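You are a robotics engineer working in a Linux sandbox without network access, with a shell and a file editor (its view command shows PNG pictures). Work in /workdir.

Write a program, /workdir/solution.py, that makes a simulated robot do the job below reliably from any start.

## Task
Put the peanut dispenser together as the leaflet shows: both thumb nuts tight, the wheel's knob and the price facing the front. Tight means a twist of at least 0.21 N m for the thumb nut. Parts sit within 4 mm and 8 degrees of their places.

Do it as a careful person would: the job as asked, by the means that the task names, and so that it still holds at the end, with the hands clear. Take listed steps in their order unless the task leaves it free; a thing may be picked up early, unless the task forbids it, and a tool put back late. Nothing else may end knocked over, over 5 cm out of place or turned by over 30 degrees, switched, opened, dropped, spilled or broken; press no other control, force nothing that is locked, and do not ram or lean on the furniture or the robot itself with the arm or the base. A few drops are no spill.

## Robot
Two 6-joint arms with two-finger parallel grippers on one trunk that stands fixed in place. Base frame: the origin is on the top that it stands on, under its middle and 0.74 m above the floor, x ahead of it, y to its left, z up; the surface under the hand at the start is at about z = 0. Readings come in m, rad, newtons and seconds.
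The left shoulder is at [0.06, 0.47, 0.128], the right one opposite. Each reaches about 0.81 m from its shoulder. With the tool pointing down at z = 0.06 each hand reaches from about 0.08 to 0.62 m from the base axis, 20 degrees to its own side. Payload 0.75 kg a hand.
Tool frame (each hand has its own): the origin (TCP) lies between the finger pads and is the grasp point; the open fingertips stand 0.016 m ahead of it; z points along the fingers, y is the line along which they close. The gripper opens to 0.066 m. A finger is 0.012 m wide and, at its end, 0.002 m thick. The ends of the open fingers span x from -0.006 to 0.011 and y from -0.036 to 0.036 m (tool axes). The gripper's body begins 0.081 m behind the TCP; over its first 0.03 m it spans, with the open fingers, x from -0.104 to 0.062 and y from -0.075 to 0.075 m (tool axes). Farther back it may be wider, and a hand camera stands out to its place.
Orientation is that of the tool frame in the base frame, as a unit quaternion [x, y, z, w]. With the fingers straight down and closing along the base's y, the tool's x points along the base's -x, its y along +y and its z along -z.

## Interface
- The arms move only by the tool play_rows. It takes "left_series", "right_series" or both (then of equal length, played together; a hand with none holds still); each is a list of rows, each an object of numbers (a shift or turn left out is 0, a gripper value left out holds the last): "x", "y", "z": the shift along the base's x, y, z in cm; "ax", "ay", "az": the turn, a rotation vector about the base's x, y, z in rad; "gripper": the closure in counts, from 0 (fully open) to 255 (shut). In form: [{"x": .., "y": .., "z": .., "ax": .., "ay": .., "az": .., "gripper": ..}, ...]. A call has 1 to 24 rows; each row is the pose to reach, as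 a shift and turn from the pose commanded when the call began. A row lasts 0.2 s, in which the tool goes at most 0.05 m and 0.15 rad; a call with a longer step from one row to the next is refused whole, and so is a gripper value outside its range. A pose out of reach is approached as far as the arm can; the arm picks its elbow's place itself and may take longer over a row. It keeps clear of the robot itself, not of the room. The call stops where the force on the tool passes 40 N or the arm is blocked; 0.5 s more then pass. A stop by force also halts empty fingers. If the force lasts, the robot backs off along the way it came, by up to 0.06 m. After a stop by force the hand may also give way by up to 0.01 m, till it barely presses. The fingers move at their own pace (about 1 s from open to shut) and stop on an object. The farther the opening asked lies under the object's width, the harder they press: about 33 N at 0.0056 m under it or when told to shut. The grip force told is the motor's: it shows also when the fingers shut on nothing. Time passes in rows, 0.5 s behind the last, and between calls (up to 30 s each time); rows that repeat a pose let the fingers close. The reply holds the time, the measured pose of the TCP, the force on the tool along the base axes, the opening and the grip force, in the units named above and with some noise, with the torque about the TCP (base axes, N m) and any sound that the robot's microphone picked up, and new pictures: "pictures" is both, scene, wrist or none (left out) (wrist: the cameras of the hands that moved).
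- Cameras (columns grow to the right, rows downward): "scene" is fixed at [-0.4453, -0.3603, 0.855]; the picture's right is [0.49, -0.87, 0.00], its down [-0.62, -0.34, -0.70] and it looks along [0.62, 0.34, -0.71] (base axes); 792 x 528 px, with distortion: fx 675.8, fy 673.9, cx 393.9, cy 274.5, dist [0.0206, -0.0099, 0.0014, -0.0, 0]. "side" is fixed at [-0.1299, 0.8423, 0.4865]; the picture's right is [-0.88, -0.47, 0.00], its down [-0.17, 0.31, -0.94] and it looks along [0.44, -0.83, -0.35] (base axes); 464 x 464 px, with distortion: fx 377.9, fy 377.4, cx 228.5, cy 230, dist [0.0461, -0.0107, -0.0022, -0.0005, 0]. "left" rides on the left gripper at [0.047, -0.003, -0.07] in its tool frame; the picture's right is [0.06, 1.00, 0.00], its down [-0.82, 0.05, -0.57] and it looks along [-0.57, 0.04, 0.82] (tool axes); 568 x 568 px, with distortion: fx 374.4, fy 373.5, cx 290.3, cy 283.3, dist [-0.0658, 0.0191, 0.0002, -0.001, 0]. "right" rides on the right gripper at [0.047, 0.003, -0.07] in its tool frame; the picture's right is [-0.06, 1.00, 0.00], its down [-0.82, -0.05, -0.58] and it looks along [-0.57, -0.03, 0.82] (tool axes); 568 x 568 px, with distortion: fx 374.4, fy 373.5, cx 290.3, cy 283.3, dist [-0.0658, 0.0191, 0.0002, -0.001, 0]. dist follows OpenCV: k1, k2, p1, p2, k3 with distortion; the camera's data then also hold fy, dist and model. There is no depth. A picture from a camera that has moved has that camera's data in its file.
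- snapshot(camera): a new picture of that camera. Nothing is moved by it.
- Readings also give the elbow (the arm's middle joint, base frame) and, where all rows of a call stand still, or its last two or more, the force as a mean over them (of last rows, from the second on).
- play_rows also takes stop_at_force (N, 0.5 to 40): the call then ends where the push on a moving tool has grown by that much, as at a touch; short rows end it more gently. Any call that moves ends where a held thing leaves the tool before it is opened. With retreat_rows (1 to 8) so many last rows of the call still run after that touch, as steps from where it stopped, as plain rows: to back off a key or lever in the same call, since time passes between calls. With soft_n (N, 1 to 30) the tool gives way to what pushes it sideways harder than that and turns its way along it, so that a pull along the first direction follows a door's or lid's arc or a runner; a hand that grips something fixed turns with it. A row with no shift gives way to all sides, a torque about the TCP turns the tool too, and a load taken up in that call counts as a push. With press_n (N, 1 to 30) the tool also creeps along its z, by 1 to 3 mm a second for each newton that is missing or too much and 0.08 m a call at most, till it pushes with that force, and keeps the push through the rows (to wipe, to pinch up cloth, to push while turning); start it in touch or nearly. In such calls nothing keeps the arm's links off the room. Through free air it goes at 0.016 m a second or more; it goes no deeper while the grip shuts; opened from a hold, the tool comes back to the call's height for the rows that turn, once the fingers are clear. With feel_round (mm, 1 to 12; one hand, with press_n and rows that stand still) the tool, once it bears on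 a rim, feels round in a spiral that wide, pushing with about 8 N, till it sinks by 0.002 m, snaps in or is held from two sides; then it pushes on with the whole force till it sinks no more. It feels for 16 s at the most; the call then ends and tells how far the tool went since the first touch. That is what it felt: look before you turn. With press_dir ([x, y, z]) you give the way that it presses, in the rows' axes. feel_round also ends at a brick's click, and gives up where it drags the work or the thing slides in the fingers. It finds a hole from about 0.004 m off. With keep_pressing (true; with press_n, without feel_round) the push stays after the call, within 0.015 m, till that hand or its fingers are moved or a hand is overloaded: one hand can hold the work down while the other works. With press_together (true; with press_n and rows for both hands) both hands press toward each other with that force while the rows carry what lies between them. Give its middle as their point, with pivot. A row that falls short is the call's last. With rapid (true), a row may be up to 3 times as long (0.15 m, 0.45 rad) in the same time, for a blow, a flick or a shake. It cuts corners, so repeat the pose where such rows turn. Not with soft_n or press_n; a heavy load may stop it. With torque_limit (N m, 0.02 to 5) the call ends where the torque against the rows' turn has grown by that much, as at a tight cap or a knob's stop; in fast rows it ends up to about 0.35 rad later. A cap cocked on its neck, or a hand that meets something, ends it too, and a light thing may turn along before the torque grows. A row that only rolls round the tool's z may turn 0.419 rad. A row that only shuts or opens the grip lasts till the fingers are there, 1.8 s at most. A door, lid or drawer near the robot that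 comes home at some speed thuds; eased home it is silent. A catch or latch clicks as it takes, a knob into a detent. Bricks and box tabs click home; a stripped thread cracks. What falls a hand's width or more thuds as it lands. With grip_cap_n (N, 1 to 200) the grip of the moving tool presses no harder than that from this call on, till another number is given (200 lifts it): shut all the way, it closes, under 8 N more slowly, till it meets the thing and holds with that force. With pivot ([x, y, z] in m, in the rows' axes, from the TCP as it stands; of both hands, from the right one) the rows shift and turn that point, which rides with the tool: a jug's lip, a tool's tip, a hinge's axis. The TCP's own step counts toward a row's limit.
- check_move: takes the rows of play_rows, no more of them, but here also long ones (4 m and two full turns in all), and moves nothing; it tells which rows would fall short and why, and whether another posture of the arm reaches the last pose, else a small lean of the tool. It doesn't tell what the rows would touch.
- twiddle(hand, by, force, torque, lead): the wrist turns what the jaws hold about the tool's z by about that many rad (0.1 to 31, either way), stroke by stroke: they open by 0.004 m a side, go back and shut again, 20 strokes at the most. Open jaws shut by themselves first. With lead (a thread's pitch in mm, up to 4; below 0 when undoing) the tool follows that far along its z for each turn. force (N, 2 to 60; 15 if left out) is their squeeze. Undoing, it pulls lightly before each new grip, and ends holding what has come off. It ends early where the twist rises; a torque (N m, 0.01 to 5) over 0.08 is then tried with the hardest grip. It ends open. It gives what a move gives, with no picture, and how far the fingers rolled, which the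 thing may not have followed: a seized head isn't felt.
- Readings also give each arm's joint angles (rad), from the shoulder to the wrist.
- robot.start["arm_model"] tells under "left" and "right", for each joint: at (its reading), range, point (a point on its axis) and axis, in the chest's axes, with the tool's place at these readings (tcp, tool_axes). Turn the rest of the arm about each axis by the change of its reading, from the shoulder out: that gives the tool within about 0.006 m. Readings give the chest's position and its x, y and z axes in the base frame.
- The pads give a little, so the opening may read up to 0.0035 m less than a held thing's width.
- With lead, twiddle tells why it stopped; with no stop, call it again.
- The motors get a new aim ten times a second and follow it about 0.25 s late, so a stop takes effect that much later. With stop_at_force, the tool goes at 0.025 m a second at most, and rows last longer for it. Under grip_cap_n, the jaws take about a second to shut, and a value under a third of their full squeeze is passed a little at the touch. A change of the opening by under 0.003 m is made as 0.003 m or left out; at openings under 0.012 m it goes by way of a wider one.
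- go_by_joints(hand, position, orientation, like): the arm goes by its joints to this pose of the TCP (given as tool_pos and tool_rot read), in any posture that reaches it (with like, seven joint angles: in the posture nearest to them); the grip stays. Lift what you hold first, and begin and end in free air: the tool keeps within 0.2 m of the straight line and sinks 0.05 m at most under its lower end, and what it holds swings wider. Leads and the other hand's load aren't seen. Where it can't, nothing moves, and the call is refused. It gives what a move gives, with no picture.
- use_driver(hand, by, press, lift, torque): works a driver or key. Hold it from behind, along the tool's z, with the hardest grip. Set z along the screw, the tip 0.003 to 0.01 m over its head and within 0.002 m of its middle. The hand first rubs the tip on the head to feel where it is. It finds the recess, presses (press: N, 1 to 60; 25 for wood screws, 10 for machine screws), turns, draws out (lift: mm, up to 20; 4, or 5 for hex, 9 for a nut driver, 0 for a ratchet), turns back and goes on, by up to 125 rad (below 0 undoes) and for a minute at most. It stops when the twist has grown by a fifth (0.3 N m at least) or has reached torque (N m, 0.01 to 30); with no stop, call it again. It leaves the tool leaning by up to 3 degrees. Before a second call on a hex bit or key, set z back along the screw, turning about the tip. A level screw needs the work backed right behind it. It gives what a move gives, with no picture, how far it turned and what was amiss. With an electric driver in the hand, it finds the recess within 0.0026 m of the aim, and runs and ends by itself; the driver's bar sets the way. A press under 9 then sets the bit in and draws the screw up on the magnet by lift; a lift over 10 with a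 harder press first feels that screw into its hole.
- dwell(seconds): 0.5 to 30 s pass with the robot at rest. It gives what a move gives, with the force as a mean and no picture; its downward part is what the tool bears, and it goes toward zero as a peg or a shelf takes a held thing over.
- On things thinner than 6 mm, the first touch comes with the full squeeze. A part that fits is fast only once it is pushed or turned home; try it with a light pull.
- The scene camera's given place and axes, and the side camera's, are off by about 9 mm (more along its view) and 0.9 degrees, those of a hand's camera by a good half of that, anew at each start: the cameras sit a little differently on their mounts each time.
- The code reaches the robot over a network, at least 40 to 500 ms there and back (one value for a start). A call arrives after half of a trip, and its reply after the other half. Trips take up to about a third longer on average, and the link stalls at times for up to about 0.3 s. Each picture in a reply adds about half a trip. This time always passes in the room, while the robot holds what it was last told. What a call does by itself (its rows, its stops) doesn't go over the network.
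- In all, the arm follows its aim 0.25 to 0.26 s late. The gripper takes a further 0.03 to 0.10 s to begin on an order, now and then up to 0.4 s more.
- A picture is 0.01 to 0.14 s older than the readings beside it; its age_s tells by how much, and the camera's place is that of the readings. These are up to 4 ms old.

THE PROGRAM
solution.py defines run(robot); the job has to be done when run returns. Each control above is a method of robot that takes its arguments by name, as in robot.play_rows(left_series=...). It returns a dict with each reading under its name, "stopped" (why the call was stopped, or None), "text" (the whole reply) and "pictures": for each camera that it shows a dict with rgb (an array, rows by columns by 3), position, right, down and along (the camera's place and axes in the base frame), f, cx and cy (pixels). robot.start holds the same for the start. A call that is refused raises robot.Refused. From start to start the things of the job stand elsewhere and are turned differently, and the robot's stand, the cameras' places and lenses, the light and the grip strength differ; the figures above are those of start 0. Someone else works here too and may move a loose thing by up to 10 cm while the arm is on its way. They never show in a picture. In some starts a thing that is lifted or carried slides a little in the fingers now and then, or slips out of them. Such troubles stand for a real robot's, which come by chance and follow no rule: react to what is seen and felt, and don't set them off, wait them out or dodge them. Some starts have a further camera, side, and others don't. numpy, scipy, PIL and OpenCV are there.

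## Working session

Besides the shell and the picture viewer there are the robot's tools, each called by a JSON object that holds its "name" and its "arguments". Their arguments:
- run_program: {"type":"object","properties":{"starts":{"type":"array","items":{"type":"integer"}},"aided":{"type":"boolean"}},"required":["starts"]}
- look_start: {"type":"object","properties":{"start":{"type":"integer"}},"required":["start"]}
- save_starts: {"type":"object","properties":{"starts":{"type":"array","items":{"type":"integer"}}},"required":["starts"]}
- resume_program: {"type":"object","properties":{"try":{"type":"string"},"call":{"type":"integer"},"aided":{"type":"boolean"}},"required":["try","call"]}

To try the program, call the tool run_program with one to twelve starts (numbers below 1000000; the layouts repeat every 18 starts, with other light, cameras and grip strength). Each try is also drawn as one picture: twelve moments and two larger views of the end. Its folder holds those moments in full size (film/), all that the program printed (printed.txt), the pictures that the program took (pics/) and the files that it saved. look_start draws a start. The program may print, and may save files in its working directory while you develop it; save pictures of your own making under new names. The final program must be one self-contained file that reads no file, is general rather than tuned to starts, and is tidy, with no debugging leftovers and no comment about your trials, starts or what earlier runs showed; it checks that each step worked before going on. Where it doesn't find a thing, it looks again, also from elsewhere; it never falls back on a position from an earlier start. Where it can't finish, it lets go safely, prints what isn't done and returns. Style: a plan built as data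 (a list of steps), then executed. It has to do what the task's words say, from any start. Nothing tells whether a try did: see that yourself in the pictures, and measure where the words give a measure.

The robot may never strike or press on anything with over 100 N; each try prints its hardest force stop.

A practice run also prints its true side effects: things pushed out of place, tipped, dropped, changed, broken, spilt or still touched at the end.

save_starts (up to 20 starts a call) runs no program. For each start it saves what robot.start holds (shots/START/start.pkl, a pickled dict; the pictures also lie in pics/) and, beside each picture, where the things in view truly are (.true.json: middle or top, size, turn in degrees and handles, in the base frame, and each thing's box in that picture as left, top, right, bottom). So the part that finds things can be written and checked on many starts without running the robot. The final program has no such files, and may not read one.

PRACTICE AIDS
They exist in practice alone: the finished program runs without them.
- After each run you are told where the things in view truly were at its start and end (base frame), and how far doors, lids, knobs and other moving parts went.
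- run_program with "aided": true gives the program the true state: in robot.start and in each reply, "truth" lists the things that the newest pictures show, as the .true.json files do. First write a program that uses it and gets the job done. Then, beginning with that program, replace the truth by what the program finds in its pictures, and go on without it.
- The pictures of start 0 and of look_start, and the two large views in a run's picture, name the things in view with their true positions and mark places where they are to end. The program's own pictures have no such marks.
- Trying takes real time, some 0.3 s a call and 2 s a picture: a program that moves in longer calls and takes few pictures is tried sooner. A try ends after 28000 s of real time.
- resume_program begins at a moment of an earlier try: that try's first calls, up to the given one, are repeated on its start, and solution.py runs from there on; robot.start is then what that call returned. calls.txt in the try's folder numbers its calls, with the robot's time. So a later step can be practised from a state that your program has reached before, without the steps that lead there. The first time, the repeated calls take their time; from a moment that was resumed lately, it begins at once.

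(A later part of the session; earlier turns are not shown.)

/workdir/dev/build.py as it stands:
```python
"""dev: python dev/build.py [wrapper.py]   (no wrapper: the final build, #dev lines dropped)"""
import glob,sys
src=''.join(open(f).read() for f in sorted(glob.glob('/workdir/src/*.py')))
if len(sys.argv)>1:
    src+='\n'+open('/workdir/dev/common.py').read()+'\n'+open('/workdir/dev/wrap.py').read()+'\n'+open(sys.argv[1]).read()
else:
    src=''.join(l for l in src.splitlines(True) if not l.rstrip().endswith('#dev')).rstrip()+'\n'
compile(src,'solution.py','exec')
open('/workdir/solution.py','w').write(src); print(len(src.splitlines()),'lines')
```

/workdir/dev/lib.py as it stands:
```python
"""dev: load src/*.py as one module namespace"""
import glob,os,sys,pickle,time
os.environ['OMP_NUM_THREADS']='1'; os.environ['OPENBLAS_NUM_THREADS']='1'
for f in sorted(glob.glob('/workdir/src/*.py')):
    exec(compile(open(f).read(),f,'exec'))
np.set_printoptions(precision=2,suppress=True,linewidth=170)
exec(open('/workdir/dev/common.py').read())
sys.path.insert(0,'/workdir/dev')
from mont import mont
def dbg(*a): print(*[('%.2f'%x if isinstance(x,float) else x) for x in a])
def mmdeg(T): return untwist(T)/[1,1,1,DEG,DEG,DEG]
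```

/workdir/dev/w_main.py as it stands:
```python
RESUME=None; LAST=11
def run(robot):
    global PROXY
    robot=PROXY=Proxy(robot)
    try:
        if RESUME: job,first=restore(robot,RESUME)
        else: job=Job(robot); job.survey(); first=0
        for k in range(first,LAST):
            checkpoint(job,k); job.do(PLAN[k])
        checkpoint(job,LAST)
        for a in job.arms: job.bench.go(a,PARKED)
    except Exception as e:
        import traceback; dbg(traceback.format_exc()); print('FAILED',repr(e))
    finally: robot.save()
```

```bash
cd /workdir && cat src/30_vision* src/60_world*
```

```text
# ---------------------------------------------------------------- pictures and edge fitting

class Picture:
    """A picture of a hand camera, with its lens and the joint angles that it was taken at."""

    def __init__(self, data, arm):
        self.rgb, self.arm, self.joints = data["rgb"], arm, arm.joints
        self.call = data.get("call")  #dev
        self.focal, self.centre = np.array([data["f"], data["fy"]]), np.array([data["cx"], data["cy"]])
        self.dist = np.array(data["dist"], float)
        axes = Rotation.from_matrix(np.c_[data["right"], data["down"], data["along"]]).as_matrix()
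        self.stated = pose(np.array(data["position"]) * 1000, axes)
        self.tone = np.sqrt(self.rgb.astype(np.float32) + 10) * 16
        self.size = np.array(self.rgb.shape[1::-1])
        self.blocked = np.zeros(self.rgb.shape[:2], np.uint8)
        self.masks = None

    @property
    def frame(self):
        """The camera's pose in the base frame, by the arm's present calibration."""
        return self.arm.tool(self.joints) @ self.arm.mount

    def project(self, points):
        """Pixels of points that are given in the camera's frame."""
        xy = points[..., :2] / np.maximum(points[..., 2:], 1)
        r2, k = np.minimum((xy * xy).sum(-1, keepdims=True), 2.0), self.dist
        bent = xy * (1 + k[0] * r2 + k[1] * r2 * r2) + 2 * k[[2, 3]] * xy[..., :1] * xy[..., 1:]
        return (bent + k[[3, 2]] * (r2 + 2 * xy * xy)) * self.focal + self.centre

    def rays(self, pixels):
        """Directions in the camera's frame in which the pixels look."""
        lens = np.array([[self.focal[0], 0, self.centre[0]], [0, self.focal[1], self.centre[1]], [0, 0, 1]])
        xy = cv2.undistortPoints(np.array(pixels, float).reshape(-1, 1, 2), lens, self.dist).reshape(-1, 2)
        return np.c_[xy, np.ones(len(xy))]

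    def cover(self, mask, corners, margin=4):
        """Marks in the mask what a convex body, given in the camera's frame, covers."""
        def in_view(points):
            return norm(points[:, :2], axis=1) < 1.4 * points[:, 2]

        if not in_view(corners).all():
            a, b = np.triu_indices(len(corners), 1)
            corners = np.concatenate([corners[a] + (corners[b] - corners[a]) * s for s in np.linspace(0, 1, 25)])
            corners = corners[in_view(corners)]
        if len(corners):
            hull = cv2.convexHull(self.project(corners).round().astype(np.int32))
            cv2.fillConvexPoly(mask, hull, 1)
            cv2.polylines(mask, [hull], True, 1, 2 * margin + 1)

    def shows(self, pixels):
        index = np.clip(pixels, 0, self.size - 1).astype(int)
        within = ((pixels > 3) & (pixels < self.size - 4)).all(-1)
        return within & (self.blocked[index[..., 1], index[..., 0]] == 0)

    def steps(self, pixels, normals, reach, count):
        """Along each normal, the offsets and the strengths of the strongest steps in colour."""
        offsets = np.arange(-reach - 1.5, reach + 1.6, 0.5)
        spots = pixels[:, None] + offsets[:, None] * normals[:, None]
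        sideways = normals[:, None, ::-1] * (1, -1)
        colours = sum(cv2.remap(self.tone, (spots + k * sideways).astype(np.float32), None, cv2.INTER_LINEAR,
                                borderMode=cv2.BORDER_REPLICATE) for k in range(-2, 3)) / 5
        slope = norm(colours[:, 4:] - colours[:, :-4] + colours[:, 3:-1] - colours[:, 1:-3], axis=2) / 3
        before, here, after = slope[:, :-2], slope[:, 1:-1], slope[:, 2:]
        strength = ((here >= before) & (here > after) & self.shows(spots[:, 3:-3])) * here ** 2 / (here ** 2 + 25)
        exact = offsets[3:-3] + 0.25 * (before - after) / np.minimum(before - 2 * here + after, -1e-6)
        best = np.argsort(-strength, axis=1)[:, :count]
        return np.take_along_axis(exact, best, 1), np.take_along_axis(strength, best, 1)


class Group:
    """Shapes at fixed poses to each other, fitted as one."""

    def __init__(self, members):
        self.members = members

    def edges(self, eye):
        found = []
        for shape, frame in self.members:
            points, tangents = shape.edges(apply(inv(frame), eye))
            points, tangents = apply(frame, points), tangents @ frame[:3, :3].T
            others = [member for member in self.members if member[1] is not frame]
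            seen = ~hidden(points, eye, others, -0.8)
            found.append(np.c_[points, tangents][seen])
        found = np.concatenate(found)
        return found[:, :3], found[:, 3:]


def hidden(points, eye, screens, margin):
    result = np.zeros(len(points), bool)
    for shape, frame in screens:
        result |= shape.hides(apply(inv(frame), points), apply(inv(frame), eye), margin)
    return result


def outline(picture, shape, frame, screens=(), most=900):
    """A shape's visible edge points with their pixels and normals; poses are in the camera's frame."""
    points, tangents = shape.edges(inv(frame)[:3, 3])
    placed = apply(frame, points)
    pixels = picture.project(placed)
    ways = picture.project(placed + tangents @ frame[:3, :3].T) - pixels
    lengths = norm(ways, axis=1)
    index = np.flatnonzero(picture.shows(pixels) & (placed[:, 2] > 15) & (lengths * placed[:, 2] > 0.3 * picture.focal[0]))
    index = index[~hidden(placed[index], np.zeros(3), screens, 0.8)]
    index = index[::1 + len(index) // most]
    return points[index], pixels[index], ways[index, ::-1] * (-1, 1) / lengths[index, None]


@dataclass
class Fit:
    frame: np.ndarray
    doubt: np.ndarray
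    score: float = 0.0
    count: int = 0


def fit(picture, shape, guess, doubt, screens=()):
    """Moves a shape from a guessed pose in the camera's frame till its edges lie on the picture's.

    Many starts are drawn from the guess's covariance `doubt`, and the best one is polished. The
    score is the share of the visible edge points that meet a clear step in colour.
    """
    frame, prior = guess, np.linalg.inv(doubt)
    for width, starts, most in ((1.0, 64, 260), (0.1, 32, 320), (0.0, 1, 900)):
        points, pixels, normals = outline(picture, shape, frame, screens, most)
        if len(points) < 12:
            return Fit(guess, doubt)
        placed = apply(frame, points)
        pull = np.c_[normals, -(normals * placed[:, :2]).sum(1) / placed[:, 2]] * picture.focal[0] / placed[:, 2:]
        pull = pull @ frame[:3, :3]
        slopes = np.c_[pull, np.cross(points, pull)]
        squares = (slopes[:, :, None] * slopes[:, None]).reshape(-1, 36)
        scatter = np.sqrt(((slopes @ doubt) * slopes).sum(1).mean() * width)
        offsets, strengths = picture.steps(pixels, normals, int(np.clip(2.5 * scatter, 4, 50)), 6 if width else 3)
        moves = RANDOM.multivariate_normal(np.zeros(6), doubt * width, starts, check_valid="ignore")
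        moves[0] = 0
        moved = untwist(inv(guess) @ frame)
        for blur in np.geomspace(max(1.2, 0.4 * scatter), 0.8, 10):
            misses = offsets - (moves @ slopes.T)[..., None]
            votes = strengths * np.exp(-0.5 * (misses / blur) ** 2)
            total = votes.sum(2)
            weights = total / (total + 0.15) * min(1, 150 / len(points)) / blur ** 2
            certainty = (weights @ squares).reshape(-1, 6, 6) + prior
            drive = (weights * (votes * misses).sum(2) / (total + 1e-9)) @ slopes - (moves + moved) @ prior
            moves = moves + np.linalg.solve(certainty, drive[..., None])[..., 0]
        scores = votes.max(2).mean(1)
        best = np.argmax(scores - 0.004 * (((moves + moved) @ prior) * (moves + moved)).sum(1))
        frame = frame @ twist(moves[best])
    return Fit(frame, np.linalg.inv(certainty[best]), float(scores[best]), len(points))


def fit_fingers(picture, guess, opening):
    """Finds the tool frame in a hand camera's frame from the dark outline of the open fingers."""
    fingers = Fingers(opening)
    points, pixels, normals = outline(picture, fingers, guess)
    cores = picture.project(apply(guess, np.sign(points[:, 1:2]) * (0, opening / 2 + 8, 0) + (5, 0, -10)))
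    inward = normals * np.sign(((cores - pixels) * normals).sum(1))[:, None]
    dark = (cv2.GaussianBlur(picture.rgb.max(2), (0, 0), 1) < 75).astype(np.float32)
    shifts = box(np.arange(-18, 18.1, 1.5), np.arange(-18, 18.1, 1.5), np.arange(-18, 18.1, 2))
    spots = picture.project(apply(guess, points[::2]) + shifts[:, None])
    contrast = sum(np.sign(k) * cv2.remap(dark, (spots + k * inward[::2]).astype(np.float32), None, cv2.INTER_LINEAR)
                   for k in (-9, -4, 4, 9))
    guess = pose(shifts[contrast.mean(1).argmax()]) @ guess
    return fit(picture, fingers, guess, spread(2, 0.5))


# ---------------------------------------------------------------- the bench and the ways across it

STEADY_ELBOW = 1.45
TAKING, PARTING = 26, 12


@dataclass(eq=False)
class Thing:
    kind: str
    frame: np.ndarray

    @property
    def shape(self):
        return SHAPES[self.kind]

    @property
    def top(self):
        return apply(self.frame, self.shape.cloud)[:, 2].max()


@dataclass
class Grasp:
    """How an arm holds a part at some place. `grip` is the tool's pose in the part's frame."""
    arm: Arm
    hold: Hold
    grip: np.ndarray
    cost: float


def misfit(thing, seat):
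    """How far the thing's middle is beside its place in the seat, and how far any of it is too high."""
    local, shape = inv(seat) @ thing.frame, thing.shape
    return norm((apply(local, shape.middle) - shape.middle)[:2]), (apply(local, shape.cloud) - shape.cloud)[:, 2].max()


def best_pair(picks, places):
    """The cost of the best way from one place to another, and its grasps at both ends."""
    pairs = [(picks[sort].cost + places[sort].cost, picks[sort], places[sort]) for sort in picks if sort in places]
    return min(pairs, key=lambda pair: pair[0], default=(np.inf, None, None))


class Bench:
    """Where the things are, and which poses and ways keep clear of them."""

    def __init__(self, arms):
        self.arms = arms
        self.things = [Thing("mast", pose())]
        self.things += [Thing(kind, flat(*arm.shoulder[:2])) for arm in arms for kind in ("arm base", "arm's berth")]

    def gap(self, spheres, ignore=(), table=True):
        """The least distance, up to 40, between the spheres and the table or a thing on it."""
        least = min(40, (spheres[:, 2] - spheres[:, 3]).min()) if table else 40
        for thing in self.things:
            if thing not in ignore:
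                local = apply(inv(thing.frame), spheres[:, :3])
                near = norm(local - local.clip(thing.shape.low, thing.shape.high), axis=1) - spheres[:, 3] < least
                if near.any():
                    least = min(least, (thing.shape.distance(local[near]) - spheres[near, 3]).min())
        return least

    def room(self, arm, frames, opening, load=None, ignore=()):
        """The least gap that the arm and its load leave at these tool poses."""
        spheres = [arm.spheres(frame, opening) for frame in frames]
        if load is not None:
            spheres += [np.pad(apply(frame, load), ((0, 0), (0, 1))) for frame in frames]
        return self.gap(np.concatenate(spheres), ignore)

    def route(self, arm, goal):
        """Joint angles that lead the arm to the joint angles `goal`, with as little detour as is safe."""
        load = arm.load and apply(arm.load.frame, arm.load.shape.cloud)

        def room(joints):
            return self.room(arm, [arm.tool(q) for q in joints], arm.opening, load)

        def detours(q):
            frame = arm.tool(q)
            inward = np.r_[(arm.shoulder - frame[:3, 3])[:2], 0]
            shifts = [inward / norm(inward) * back + (0, 0, up) for back in (0, 70, 180) for up in (0, 40, 90, 160, 260)]
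            shifted = [arm.joints_for(pose(s) @ frame) for s in shifts if arm.ease(pose(s) @ frame) > 0]
            return [q] + shifted + [q - (0, lift, 0, 0, 0, 0) for lift in (0.12, 0.3, 0.55) if q[1] - lift > LOWEST[1]]

        def length(way):
            return norm(np.diff(way, axis=0) * (450, 450, 350, 60, 100, 30), axis=1).sum()

        def clear(a, b, margin):
            return room(np.linspace(a, b, 2 + int(length([a, b]) / 20))) > margin

        start = arm.joints
        for wanted in (22, 8):
            margin = min(wanted, room([start]) - 2, room([goal]) - 2)
            firsts = [q for q in detours(start) if clear(start, q, margin)]
            lasts = [q for q in detours(goal) if clear(q, goal, margin)]
            for way in sorted(([start, a, b, goal] for a in firsts for b in lasts), key=length):
                if clear(way[1], way[2], margin):
                    return way[1:]
        raise Trouble(f"the {arm.side} arm has no clear way")

    def travel(self, arm, goal):
        """Takes the arm to the joint angles, after the other one has got out of the way."""
        for other in self.arms:
            if other is not arm and abs(other.aim - PARKED).max() > 0.05:
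                self.go(other, PARKED)
        self.go(arm, goal)

    def go(self, arm, goal):
        before, arm.trim = arm.joints, pose()
        for aim in self.route(arm, goal):
            if norm(aim - before) > 1e-3:
                arm.play([aim], 0.5 if arm.load else 0.8, rest=3 if np.array_equal(aim, goal) else 0)
                arm.learn_friction(np.sign(aim - before) * (abs(aim - before) > 5 * SLACK))
                before = aim
                if not arm.anchored:
                    arm.anchor(aim)

    def viewpoints(self, arm, spot, distance, slant=0, side=0):
        """Joint angles at which the camera sees the spot past the fingers, best first.

        The line of sight should lean by `slant` degrees, and run `side` degrees off the arm's own way.
        """
        outward = np.arctan2(*(spot - arm.shoulder)[1::-1])
        sight = arm.stated_mount[:3, 3] + distance * np.array([-np.sin(22 * DEG), 0, np.cos(22 * DEG)])
        choices = sorted(product(range(-165, 166, 15), range(-20, 61, 5)),
                         key=lambda c: abs(c[0] - side) + 3 * abs(c[1] - slant))
        for bearing, leaning in choices:
            frame = flat(*spot, outward + bearing * DEG) @ DOWN @ turn(y=(22 - leaning) * DEG) @ pose(-sight)
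            if arm.ease(frame) > 0.03 and self.room(arm, [frame], OPEN) > 25:
                yield arm.joints_for(frame)

    def clearance(self, arm, thing, grip, opening, ignore):
        """The least gap that the hand leaves when it comes down to hold the thing in this way."""
        frames = [raised(thing.frame @ grip, z) for z in (0, 20, 40, 65)]
        body = arm.spheres(frames[0], opening)[24:]
        itself = (thing.shape.distance(apply(inv(thing.frame), body[:, :3])) - body[:, 3]).min()
        return min(self.room(arm, frames, opening, ignore=ignore), self.gap(body, ignore) - 4, itself - 4)

    def grasps(self, thing, frame, lift=65, spare=TAKING, care=0.4, sorts=None):
        """The best grasp of each sort on the thing at this pose; those of one sort differ only by its symmetry.

        The fingers open `spare` wider than the thing. A stretched arm is unsteady, which counts by `care`.
        """
        found = {}
        for arm, hold in product(self.arms, HOLDS[thing.kind]):
            for bearing, tilt in product(hold.headings, hold.tilts):
                sort = arm, hold, tilt, bearing % (360 // SYMMETRY.get(thing.kind, 1))
                if sorts is not None and sort not in sorts:
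                    continue
                grip = flat(*hold.point, bearing * DEG) @ DOWN @ turn(y=tilt * DEG) @ pose(-PINCH)
                ease = min(arm.ease(raised(frame @ grip, z)) for z in (0, lift))
                if ease <= 0:
                    continue
                stretch = max(0, STEADY_ELBOW - arm.joints_for(raised(frame @ grip, lift / 3))[2])
                cost = hold.cost + abs(tilt) / 80 + 4 * max(0, 0.15 - ease) + care * stretch * (1 + 2 * stretch)
                if sort not in found or cost < found[sort].cost:
                    gap = self.clearance(arm, Thing(thing.kind, frame), grip, hold.width + spare, [thing])
                    cost += max(0, 7 - gap) / 7
                    if gap > 0.5 and (sort not in found or cost < found[sort].cost):
                        found[sort] = Grasp(arm, hold, grip, cost)
        return found

    def free_places(self, kind, near, ignore=()):
        """Poses in which a thing of this kind could stand clear of all others, those next to `near` first."""
        size = norm(SHAPES[kind].cloud[:, :2], axis=1).max()
        spots = sorted(box(range(80, 441, 30), range(-330, 331, 30), [0]), key=lambda spot: norm((spot - near)[:2]))
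        yaws = np.arange(0, 360 / SYMMETRY.get(kind, 1), 45) * DEG
        for spot in spots:
            if self.gap(np.array([[*spot[:2], z, size] for z in (0, 50, 100)]), ignore, table=False) > 15:
                yield from (flat(*spot, yaw) for yaw in yaws)

    def stopover(self, thing, picks, places):
        """The best free place to put the thing down on its way: the whole cost, the first two grasps, the pose."""
        best, ideal = (np.inf, None, None, None), sum(min(g.cost for g in end.values()) for end in (picks, places))
        sorts = {sort for end in (picks, places) for sort in sorted(end, key=lambda s: end[s].cost)[:12]}
        for frame in islice(self.free_places(thing.kind, (140, 0, 0), [thing]), 240):
            there = self.grasps(thing, frame, sorts=sorts)
            cost, pick, put = best_pair(picks, there)
            cost += best_pair(there, places)[0]
            if cost < best[0]:
                best = cost, pick, put, frame
            if cost < ideal + 0.8:
                break
        return best
```

```bash
cd /workdir && cat src/65_finder* src/70_calibration* && python dev/build.py dev/w_main.py && cat dev/show.py dev/common.py
```

```text
# ---------------------------------------------------------------- finding things

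# How each kind shows from above: as patches of colour, each a box in the thing's own frame.
PATCHES = {
    "foot": [("green", box((-100, 100), (-70, 70), (0, 14)))],
    "board": [("brown", box((-100, 100), (-62, 62), (0, 6)))],
    "bridge": [("black", box((-85, 85), (-17, 17), (0, 8)))],
    "plate": [("yellow", box((-30, 30), (-4, 4), (0, 36)))],
    "case": [("brown", box((-100, 100), (-24, 24), (0, 131)))],
    "leaflet": [("not wood", box((-210, 210), (-92, 92), (0, 10))), ("dark", box((75, 175), (-85, -57), (0, 45)))],
    "lid": [("red or dark", box((-61, 61), (-29, 29), (7, 11)))],
    "housing": [("red or dark", box((-28, 28), (-28, 28), (0, 48)))],
    "dish": [("pale", box((-50, 50), (-29, 29), (0, 18)))],
    "spout": [("pale", box((-28, 28), (-28, 28), (10, 42)))],
    "hopper": [("not wood", box((-60, 60), (-28, 28), (40, 90)))],
    "wheel": [("not wood", box((-17, 17), (-48, 24), (10, 24))), ("black", box((-13, 13), (-50, -37), (10, 24)))],
    "cup": [("not wood", box((-20, 20), (-20, 20), (0, 40)))],
    "nut": [("yellow", box((-13, 13), (-13, 13), (0, 15)))],
}
LOOKALIKE_TURN = {"foot": 180, "board": 180, "housing": 90}
RESTING_HEIGHT = {"bridge": 18, "plate": 9}
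CELL = 4
GRID = np.stack(np.meshgrid(np.arange(-100, 800, CELL), np.arange(-700, 700, CELL), [0.0]), -1)[:, :, 0]


def colours(picture):
    """Masks of the colours that things have, judged against the wood of the table."""
    red, light, blue = np.log(cv2.GaussianBlur(picture.rgb, (0, 0), 1) + np.float32(4)).transpose(2, 0, 1)
    red, blue = red - light, blue - light
    wood = (abs(red - blue - 0.5) < 0.27) & (light > 4.5) & (picture.blocked == 0)
    red, blue, light = (value - np.median(value[wood]) if wood.any() else value for value in (red, blue, light))
    yellow = blue + 0.9 * red < -0.22
    wood = (blue - red < 0.12) & (light > -0.6) & ~yellow
    return {"wood": wood, "not wood": ~wood, "yellow": yellow, "dark": light < -0.7,
            "green": (red < -0.27) & (light < -0.3),
            "brown": (light < -0.5) & (red > -0.2) | (red - blue > 0.3),
            "black": (light < -0.7) & (abs(red + 0.1) < 0.17),
            "red or dark": (red > 0.55) | (light < -0.8) & (red > -0.2),
            "pale": (blue - red > 0.12) & (red > -0.27) & (light > -1)}


def chart(colour, height, pictures, known):
    """A map from above of where the pictures show the colour at this height: 1 if all do, 0 if none does."""
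    hits, seen = 0.027, 0.05
    for picture in pictures:
        to_camera, covered = inv(picture.frame), picture.blocked.copy()
        for thing in known:
            for solid in thing.shape.solids:
                picture.cover(covered, apply(to_camera @ thing.frame, solid))
        local = apply(to_camera, GRID + (0, 0, height))
        pixels = picture.project(local).astype(np.float32)
        weight = cv2.remap(1 - covered, pixels, None, cv2.INTER_NEAREST) * (400 / norm(local, axis=2)) ** 2
        picture.masks = picture.masks or colours(picture)
        hits = hits + weight * cv2.remap(picture.masks[colour].view(np.uint8), pixels, None, cv2.INTER_NEAREST)
        seen = seen + weight
    return ((hits / seen) ** 2).astype(np.float32)


def pattern(corners):
    """A filter that answers to a patch with these corners and a clear rim round it."""
    half = int(abs(corners[:, :2]).max() / CELL) + 5
    patch = np.zeros((2 * half + 1, 2 * half + 1), np.uint8)
    cv2.fillConvexPoly(patch, cv2.convexHull(((corners[:, :2] / CELL + half) * 16).astype(np.int32)), 1, shift=4)
    rim = cv2.dilate(patch, np.ones((7, 7), np.uint8)) - patch
    return (patch / patch.sum() - rim / rim.sum()).astype(np.float32)


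def candidates(kind, rest, pictures, known, count=4):
    """Places on the table where the kind's patches match best, when it lies in the pose `rest`."""
    period = 2 * np.pi / SYMMETRY.get(kind, 1) if lean(rest) < 0.1 else 2 * np.pi
    angles = np.arange(0, period, min(0.2, 18 / norm(SHAPES[kind].high - SHAPES[kind].low)))
    scores = 0
    for colour, corners in PATCHES[kind]:
        seen = chart(colour, apply(rest, corners)[:, 2].max() - 1, pictures, known)
        scores += np.array([cv2.filter2D(seen, -1, pattern(apply(flat(yaw=angle) @ rest, corners)))
                            for angle in angles]) / len(PATCHES[kind])
    wood = cv2.erode((chart("wood", 0, pictures, []) > 0.6).view(np.uint8), np.ones((5, 5), np.uint8))
    table = cv2.fillConvexPoly(np.zeros_like(wood), cv2.convexHull(cv2.findNonZero(wood)), 1) if wood.any() else 0
    best = scores.max(0) * np.where(table, 1, 0.7)
    for _ in range(count):
        row, column = np.unravel_index(best.argmax(), best.shape)
        yield float(best[row, column]), flat(*GRID[row, column], angles[scores[:, row, column].argmax()])
        best[norm(GRID - GRID[row, column], axis=2) < 35] = -1


def sight(picture, shape, frame, doubt, known=()):
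    """Fits a shape near a pose in the base frame; the result is in the base frame too."""
    camera = picture.frame
    screens = [(thing.shape, inv(camera) @ thing.frame) for thing in known if norm((thing.frame - frame)[:2, 3]) < 350]
    found = fit(picture, shape, inv(camera) @ frame, doubt, screens)
    found.frame = camera @ found.frame
    return found


def sight_widely(picture, shape, frame, doubts, known=()):
    """Fits within the first doubt; a fit within a later, wider one counts only if it is clearly better."""
    best = sight(picture, shape, frame, doubts[0], known)
    for doubt in doubts[1:]:
        if best.score < 0.7:
            seen = sight(picture, shape, sight(picture, shape, frame, doubt, known).frame, doubts[0], known)
            best = seen if seen.score > best.score + 0.07 else best
    return best


def best_views(pictures, shape, frame):
    """The pictures that show most of the shape at this pose, best first."""
    def worth(picture):
        local = apply(inv(picture.frame) @ frame, shape.cloud)
        return picture.shows(picture.project(local)).mean() ** 2 * 400 / norm(local.mean(0))
    return sorted((picture for picture in pictures if worth(picture) > 0.15), key=worth, reverse=True)


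def search(kind, pictures, known, rest=None, shift=(4, 4, 1.5), degrees=(0.5, 0.5, 5)):
    """The best place for a thing of this kind, with how well its colour and its edges speak for it."""
    rest = flat(z=RESTING_HEIGHT.get(kind, 0)) if rest is None else rest
    shape, doubt, top, place = SHAPES[kind], spread(shift, degrees, inv(rest)), 0, None
    for match, guess in candidates(kind, rest, pictures, known):
        views = best_views(pictures, shape, guess @ rest)[:3]
        for angle in {0, LOOKALIKE_TURN.get(kind, 0)} if views and match > max(0.15, top - 0.35) else ():
            fits = [sight(view, shape, guess @ flat(yaw=angle * DEG) @ rest, doubt, known) for view in views]
            score = (match + 2 * np.mean([f.score for f in fits])) / 3
            dbg("   candidate", kind, match, guess[:2, 3], [round(f.score, 2) for f in fits])  #dev
            if score > top:
                middle = min(fits, key=lambda f: sum(norm((f.frame - g.frame)[:3, 3]) for g in fits) - f.score)
                top, place = score, level(middle.frame @ inv(rest)) @ rest
    return top, place


# ---------------------------------------------------------------- calibration

class Calibration:
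    """Learns the errors of both arms, and the place of the foot, from all the looks at the foot."""

    def __init__(self, arms, foot):
        self.arms, self.foot, self.views = arms, foot, []
        self.sigma = np.r_[CALIBRATION_SIGMA, CALIBRATION_SIGMA, 60, 60, 0.3]
        self.first = np.r_[arms[0].errors, arms[1].errors, foot.frame[:2, 3], heading(foot.frame)]
        self.state = np.zeros(len(self.sigma))
        self.doubt = np.eye(len(self.sigma))

    def unpack(self, state):
        values = self.first + state * self.sigma
        return dict(zip(self.arms, values[:-3].reshape(2, -1))), flat(values[-3], values[-2], 0, values[-1])

    def expect(self, picture, state):
        """The foot's pose in the picture's camera frame."""
        errors, foot = self.unpack(state)
        return inv(picture.arm.tool(picture.joints, errors[picture.arm]) @ picture.arm.mount) @ foot

    def slopes(self, picture):
        back = inv(self.expect(picture, self.state))
        units = np.eye(len(self.state)) * 0.01
        return np.array([untwist(back @ self.expect(picture, self.state + unit)) for unit in units]).T / 0.01

    def add(self, picture, guess=None):
        """Fits the foot in the picture and learns from it. Tells whether it was seen well."""
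        slopes = self.slopes(picture)
        if guess is None:
            guess, doubt = self.expect(picture, self.state), slopes @ self.doubt @ slopes.T * 2 + spread(1, 0.3)
        else:
            doubt = spread(4, 1.5)
        found = fit(picture, self.foot.shape, guess, doubt)
        dbg("foot view", picture.arm.side, found.score, found.count, mmdeg(inv(guess) @ found.frame))  #dev
        if found.score < 0.5 or found.count < 300:
            return False
        self.views.append((picture, found.frame, np.linalg.inv(found.doubt + spread(0.3, 0.12)), slopes))
        for _ in range(4):
            certainty, drive = np.eye(len(self.state)), -self.state
            for view, seen, weight, slopes in self.views:
                miss = untwist(inv(self.expect(view, self.state)) @ seen)
                weight = weight / np.sqrt(1 + miss @ weight @ miss / 20)
                certainty, drive = certainty + slopes.T @ weight @ slopes, drive + slopes.T @ weight @ miss
            self.doubt = np.linalg.inv(certainty)
            self.state = self.state + self.doubt @ drive
        errors, self.foot.frame = self.unpack(self.state)
        for arm in self.arms:
            arm.errors = errors[arm]
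        return True


1730 lines
exec(open('/workdir/dev/lib.py').read())
# show.py run  [tags] [kinds] [cols] [scale]
log,notes=load_run(sys.argv[1]); byc={n:rep for n,_,_,rep in log}
tags=sys.argv[2].split(',') if len(sys.argv)>2 and sys.argv[2]!='-' else None
kinds=sys.argv[3].split(',') if len(sys.argv)>3 and sys.argv[3]!='-' else None
class A: joints=None
ims=[]
for tag,call,side,_,items,info in notes:
    if (tags and tag not in tags) or (kinds and items[0][0] not in kinds): continue
    p=Picture(byc[call]['pictures'][side],A); its=[(SHAPES[k],f) for k,f in items]
    ims.append(draw(p,[(s,f,[o for o in its if o[1] is not f]) for s,f in its],1.5,True,'%d %s %s %s'%(call,tag,items[0][0],info)))
print(len(ims))
lim=os.environ.get('SL')
if lim: ims=eval('ims[%s]'%lim)
mont(ims,int(sys.argv[4]) if len(sys.argv)>4 else 3,'v/a.jpg',float(sys.argv[5]) if len(sys.argv)>5 else 0.75)
KIND={'catch dish':'dish','measuring cup':'cup','dispenser bridge':'bridge','price plate':'plate','dispenser spout':'spout','wheel housing':'housing','paddle wheel':'wheel','clear hopper':'hopper','hopper lid':'lid','thumb nut':'nut','peanut case':'case','drying board':'board','dispenser leaflet':'leaflet','dispenser foot':'foot'}
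def truth_frames(truth):
    out={}
    for t in truth:
        k=KIND.get(t['name'])
        if k is None: continue
        c=np.array(t['centre'])*1000; f=flat(c[0],c[1],t['foot_top_z'][0]*1000,t['yaw']*DEG)
        if k=='wheel': f=f@flat(0,8.5,0)
        if k=='nut': k='nut 2' if 'nut 1' in out else 'nut 1'
        out[k]=f
    return out
def draw(picture,items,scale=2,rotate=True,text=None):
    im=cv2.resize(np.ascontiguousarray(picture.rgb[...,::-1]),None,fx=scale,fy=scale,interpolation=cv2.INTER_CUBIC)
    cols=[(0,255,0),(255,0,255),(255,255,0),(0,128,255)]
    for i,it in enumerate(items):
        p,px,n=outline(picture,it[0],it[1],it[2] if len(it)>2 else (),500)
        for u in px: cv2.circle(im,tuple((((u+.5)*scale-.5)*8).round().astype(int).tolist()),5,cols[i%4],-1,cv2.LINE_AA,3)
    if rotate: im=cv2.rotate(im,cv2.ROTATE_180)
    if text: cv2.putText(im,text,(5,22),0,.7,(0,255,255),2)
    return im
def layout(n):
    import json,glob
    th={}
    for f in sorted(glob.glob(f'/workdir/shots/{n%18}/pics/*.true.json')):
        for t in json.load(open(f))['things']: th[(t['name'],tuple(t['centre']))]=t
    return truth_frames(list(th.values()))
def load_run(d):
    """-> log with rgb restored, notes"""
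    import glob,os
    log,notes=pickle.load(open(d+'/log.pkl','rb'))
    files={c:sorted(glob.glob(d+'/pics/*_%s.png'%c),key=lambda f:int(os.path.basename(f).split('_')[0])) for c in('left','right','scene','side')}
    for n,name,kw,rep in log[::-1]:
        for cam,v in rep['pictures'].items():
            if files[cam]: v['rgb']=np.ascontiguousarray(cv2.imread(files[cam].pop())[...,::-1]); v['call']=n
    return log,notes
def replay(d):
    """-> arms, pictures (uncalibrated), truth frames"""
    log,notes=load_run(d)
    class R: pass
    robot=R(); robot.start=log[0][3]; arms=[Arm(robot,s) for s in('left','right')]; pics=[]
    for n,name,kw,rep in log[1:]:
        if name=='snapshot':
            robot.snapshot=lambda camera:rep; a=arms[kw['camera']=='right']; p=a.look()
            if p: pics.append(p)
        elif 'left_width' in rep:
            for a in arms:
                if a.side+'_series' in kw or kw.get('hand')==a.side: a.read(rep)
    n=int(d.rstrip('/').split('start')[-1]); TR=layout(n); TR.setdefault('foot',flat(280,-80,0,-np.pi/2))
    return arms,pics,TR
```

{"name": "run_program", "arguments": {"starts": [2,3,8,1]}}

```text
start 2: the program ran to its end; ended at 1933 s after 1035 calls; force stops 0; side effects: nut hopper is still touched; picture: runs/017_start2/film.png
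truly, at the start (base frame, m): catch dish middle [0.373, 0.137, 0.009], turned 62.0 degrees; measuring cup middle [0.176, -0.228, 0.02], turned -8.0 degrees; dispenser bridge middle [0.207, 0.197, 0.022], turned -86.0 degrees; price plate middle [0.277, 0.202, 0.03], turned -86.0 degrees; dispenser spout middle [0.495, -0.169, 0.021], turned -108.0 degrees; wheel housing middle [0.159, -0.349, 0.025], turned -160.0 degrees; paddle wheel middle [0.267, -0.267, 0.017], turned -104.0 degrees; clear hopper middle [0.34, -0.401, 0.054], turned 112.0 degrees; hopper lid middle [0.213, -0.526, 0.017], turned -106.0 degrees; thumb nut middle [0.098, -0.009, 0.008], turned -58.0 degrees; thumb nut middle [0.178, -0.093, 0.008], turned 2.0 degrees; peanut case middle [0.555, -0.41, 0.065], turned -95.0 degrees; drying board middle [0.229, 0.198, 0.009], turned -86.0 degrees; dispenser leaflet middle [0.595, 0.152, 0.133], turned -87.0 degrees; dispenser foot middle [0.28, -0.08, 0.054], turned -90.0 degrees
truly, at the end (base frame, m): catch dish middle [0.291, -0.079, 0.023], turned 90.0 degrees; measuring cup middle [0.291, -0.077, 0.038], turned -126.0 degrees; dispenser bridge middle [0.29, -0.08, 0.092], turned 90.0 degrees; price plate middle [0.277, 0.202, 0.03], turned -86.0 degrees; dispenser spout middle [0.289, -0.079, 0.091], turned 0.0 degrees; wheel housing middle [0.289, -0.079, 0.129], turned 90.0 degrees; paddle wheel middle [0.281, -0.078, 0.138], turned -90.0 degrees; clear hopper middle [0.288, -0.079, 0.213], turned -90.0 degrees; hopper lid middle [0.213, -0.526, 0.017], turned -106.0 degrees; thumb nut middle [0.29, -0.15, 0.103], turned 171.0 degrees; thumb nut middle [0.29, -0.01, 0.103], turned 103.0 degrees; dispenser foot middle [0.28, -0.08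, 0.054], turned -90.0 degrees; drying board middle [0.229, 0.198, 0.009], turned -86.0 degrees; dispenser leaflet middle [0.595, 0.152, 0.133], turned -87.0 degrees
While trying to hang the spout in the bridge: the spout is not where it was.
While trying to lay the wheel in the notches, knob to the front: the wheel does not sit right.
While trying to set the hopper in the housing: the dispenser is not where it was.
While trying to set the hopper in the housing: the dispenser is not where it was.
While trying to set the hopper in the housing: the dispenser is not where it was.
While trying to set the hopper in the housing: the dispenser is not where it was.
While trying to set the hopper in the housing: the dispenser is not where it was.
While trying to set the hopper in the housing: the dispenser is not where it was.
FAILED Trouble('the dispenser is not where it was')

start 3: the program ran to its end; ended at 2403 s after 1622 calls; force stops 0; side effects: none; picture: runs/017_start3/film.png
truly, at the start (base frame, m): catch dish middle [0.088, 0.106, 0.009], turned -54.0 degrees; measuring cup middle [0.021, -0.231, 0.02], turned -41.0 degrees; dispenser bridge middle [0.27, 0.176, 0.022], turned -83.0 degrees; price plate middle [0.339, 0.185, 0.03], turned -83.0 degrees; dispenser spout middle [0.368, -0.265, 0.021], turned -107.0 degrees; wheel housing middle [0.48, -0.188, 0.025], turned -117.0 degrees; paddle wheel middle [0.266, -0.253, 0.017], turned 43.0 degrees; clear hopper middle [0.393, -0.417, 0.054], turned -89.0 degrees; hopper lid middle [0.228, -0.388, 0.017], turned -59.0 degrees; thumb nut middle [0.111, -0.007, 0.008], turned -45.0 degrees; thumb nut middle [0.113, -0.144, 0.008], turned 13.0 degrees; dispenser leaflet middle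 [0.528, 0.246, 0.133], turned -77.0 degrees; peanut case middle [0.555, -0.41, 0.065], turned -95.0 degrees; drying board middle [0.292, 0.179, 0.009], turned -83.0 degrees
truly, at the end (base frame, m): catch dish middle [0.29, -0.08, 0.023], turned -90.0 degrees; measuring cup middle [0.29, -0.079, 0.038], turned -131.0 degrees; dispenser bridge middle [0.29, -0.079, 0.092], turned 90.0 degrees; price plate middle [0.228, -0.018, 0.038], turned -90.0 degrees; dispenser spout middle [0.291, -0.08, 0.091], turned 90.0 degrees; wheel housing middle [0.291, -0.08, 0.129], turned -90.0 degrees; paddle wheel middle [0.284, -0.08, 0.138], turned -90.0 degrees; clear hopper middle [0.291, -0.08, 0.2], turned 90.0 degrees; hopper lid middle [0.292, -0.08, 0.263], turned 90.0 degrees; thumb nut middle [0.29, -0.01, 0.103], turned -157.0 degrees; thumb nut middle [0.29, -0.15, 0.103], turned -75.0 degrees; peanut case middle [0.555, -0.41, 0.065], turned -95.0 degrees; dispenser leaflet middle [0.528, 0.246, 0.133], turned -77.0 degrees; drying board middle [0.291, 0.18, 0.009], turned -83.0 degrees
While trying to stand the cup in the dish: the cup is not where it was.
While trying to lay the bridge on the posts: the bridge does not sit right.
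While trying to lay the wheel in the notches, knob to the front: the wheel does not sit right.
While trying to stand the price plate in its slot, price to the front: the plate does not sit right.
While trying to stand the price plate in its slot, price to the front: the plate does not sit right.
While trying to stand the price plate in its slot, price to the front: the plate does not sit right.
While trying to stand the price plate in its slot, price to the front: the plate does not sit right.

start 8: the program ran to its end; ended at 1475 s after 922 calls; force stops 0; side effects: nut lid is still touched; picture: runs/017_start8/film.png
truly, at the start (base frame, m): catch dish middle [0.117, 0.192, 0.009], turned 79.0 degrees; measuring cup middle [0.358, 0.137, 0.02], turned 169.0 degrees; dispenser bridge middle [0.218, 0.198, 0.022], turned -90.0 degrees; price plate middle [0.288, 0.198, 0.03], turned -90.0 degrees; dispenser spout middle [0.42, -0.029, 0.021], turned 127.0 degrees; wheel housing middle [0.141, -0.224, 0.025], turned 49.0 degrees; paddle wheel middle [0.283, -0.18, 0.017], turned -85.0 degrees; clear hopper middle [0.394, -0.258, 0.054], turned -98.0 degrees; hopper lid middle [0.271, -0.412, 0.017], turned -158.0 degrees; thumb nut middle [0.109, 0.001, 0.008], turned -108.0 degrees; thumb nut middle [0.166, -0.122, 0.008], turned -165.0 degrees; dispenser foot middle [0.28, -0.03, 0.054], turned -90.0 degrees; drying board middle [0.241, 0.198, 0.009], turned -90.0 degrees; peanut case middle [0.555, -0.36, 0.065], turned -95.0 degrees; dispenser leaflet middle [0.579, 0.24, 0.133], turned -91.0 degrees
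truly, at the end (base frame, m): catch dish middle [0.29, -0.031, 0.023], turned 90.0 degrees; measuring cup middle [0.29, -0.032, 0.038], turned -132.0 degrees; dispenser bridge middle [0.29, -0.03, 0.092], turned -90.0 degrees; price plate middle [0.288, 0.198, 0.03], turned -90.0 degrees; dispenser spout middle [0.289, -0.03, 0.091], turned -180.0 degrees; wheel housing middle [0.289, -0.03, 0.129], turned 90.0 degrees; paddle wheel middle [0.281, -0.03, 0.138], turned -90.0 degrees; clear hopper middle [0.289, -0.031, 0.2], turned -90.0 degrees; hopper lid middle [0.292, -0.033, 0.414], turned 89.0 degrees; thumb nut middle [0.29, 0.04, 0.103], turned -71.0 degrees; thumb nut middle [0.29, -0.1, 0.103], turned 105.0 degrees; drying board middle [0.241, 0.198, 0.009], turned -90.0 degrees; dispenser foot middle [0.28, -0.03, 0.054], turned -90.0 degrees; dispenser leaflet middle [0.579, 0.24, 0.133], turned -91.0 degrees
While trying to lay the wheel in the notches, knob to the front: the wheel does not sit right.
While trying to put the lid on the hopper: the dispenser is not where it was.
While trying to put the lid on the hopper: the right arm has no clear way.
While trying to put the lid on the hopper: the right arm has no clear way.
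While trying to put the lid on the hopper: the right arm has no clear way.
While trying to put the lid on the hopper: the right arm has no clear way.
While trying to put the lid on the hopper: the right arm has no clear way.
FAILED Trouble('the right arm has no clear way')

start 1: the program ran to its end; ended at 2239 s after 1469 calls; force stops 0; side effects: none; picture: runs/017_start1/film.png
truly, at the start (base frame, m): catch dish middle [0.179, 0.127, 0.009], turned -137.0 degrees; measuring cup middle [0.219, -0.208, 0.02], turned 114.0 degrees; dispenser bridge middle [0.379, 0.223, 0.022], turned -112.0 degrees; price plate middle [0.443, 0.196, 0.03], turned -112.0 degrees; dispenser spout middle [0.141, -0.214, 0.021], turned -86.0 degrees; wheel housing middle [0.269, -0.385, 0.025], turned 130.0 degrees; paddle wheel middle [0.312, -0.212, 0.017], turned 157.0 degrees; clear hopper middle [0.468, -0.127, 0.054], turned 90.0 degrees; hopper lid middle [0.42, -0.344, 0.017], turned -142.0 degrees; thumb nut middle [0.184, 0.022, 0.008], turned -22.0 degrees; thumb nut middle [0.2, -0.074, 0.008], turned 35.0 degrees; dispenser foot middle [0.33, -0.03, 0.054], turned -90.0 degrees; drying board middle [0.4, 0.214, 0.009], turned -112.0 degrees; peanut case middle [0.605, -0.36, 0.065], turned -95.0 degrees
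truly, at the end (base frame, m): catch dish middle [0.339, -0.03, 0.023], turned -90.0 degrees; measuring cup middle [0.339, -0.029, 0.038], turned 1.0 degrees; dispenser bridge middle [0.34, -0.03, 0.092], turned 90.0 degrees; price plate middle [0.276, 0.032, 0.038], turned -90.0 degrees; dispenser spout middle [0.339, -0.03, 0.091], turned -180.0 degrees; wheel housing middle [0.339, -0.031, 0.129], turned -90.0 degrees; paddle wheel middle [0.332, -0.03, 0.138], turned -90.0 degrees; clear hopper middle [0.339, -0.03, 0.2], turned 91.0 degrees; hopper lid middle [0.34, -0.03, 0.263], turned -89.0 degrees; thumb nut middle [0.34, 0.04, 0.103], turned 15.0 degrees; thumb nut middle [0.34, -0.1, 0.103], turned -94.0 degrees; dispenser foot middle [0.33, -0.03, 0.054], turned -90.0 degrees; drying board middle [0.409, 0.211, 0.009], turned -112.0 degrees; peanut case middle [0.605, -0.36, 0.065], turned -95.0 degrees; dispenser leaflet middle [0.636, 0.292, 0.133], turned -93.0 degrees
While trying to stand the price plate in its slot, price to the front: the plate does not sit right.
While trying to stand the price plate in its slot, price to the front: the plate does not sit right.
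While trying to stand the price plate in its slot, price to the front: the plate does not sit right.
While trying to stand the price plate in its slot, price to the front: the plate does not sit right.
While trying to stand the price plate in its slot, price to the front: the plate does not sit right.
While trying to stand the price plate in its slot, price to the front: the plate does not sit right.
FAILED Trouble('the plate does not sit right')
```

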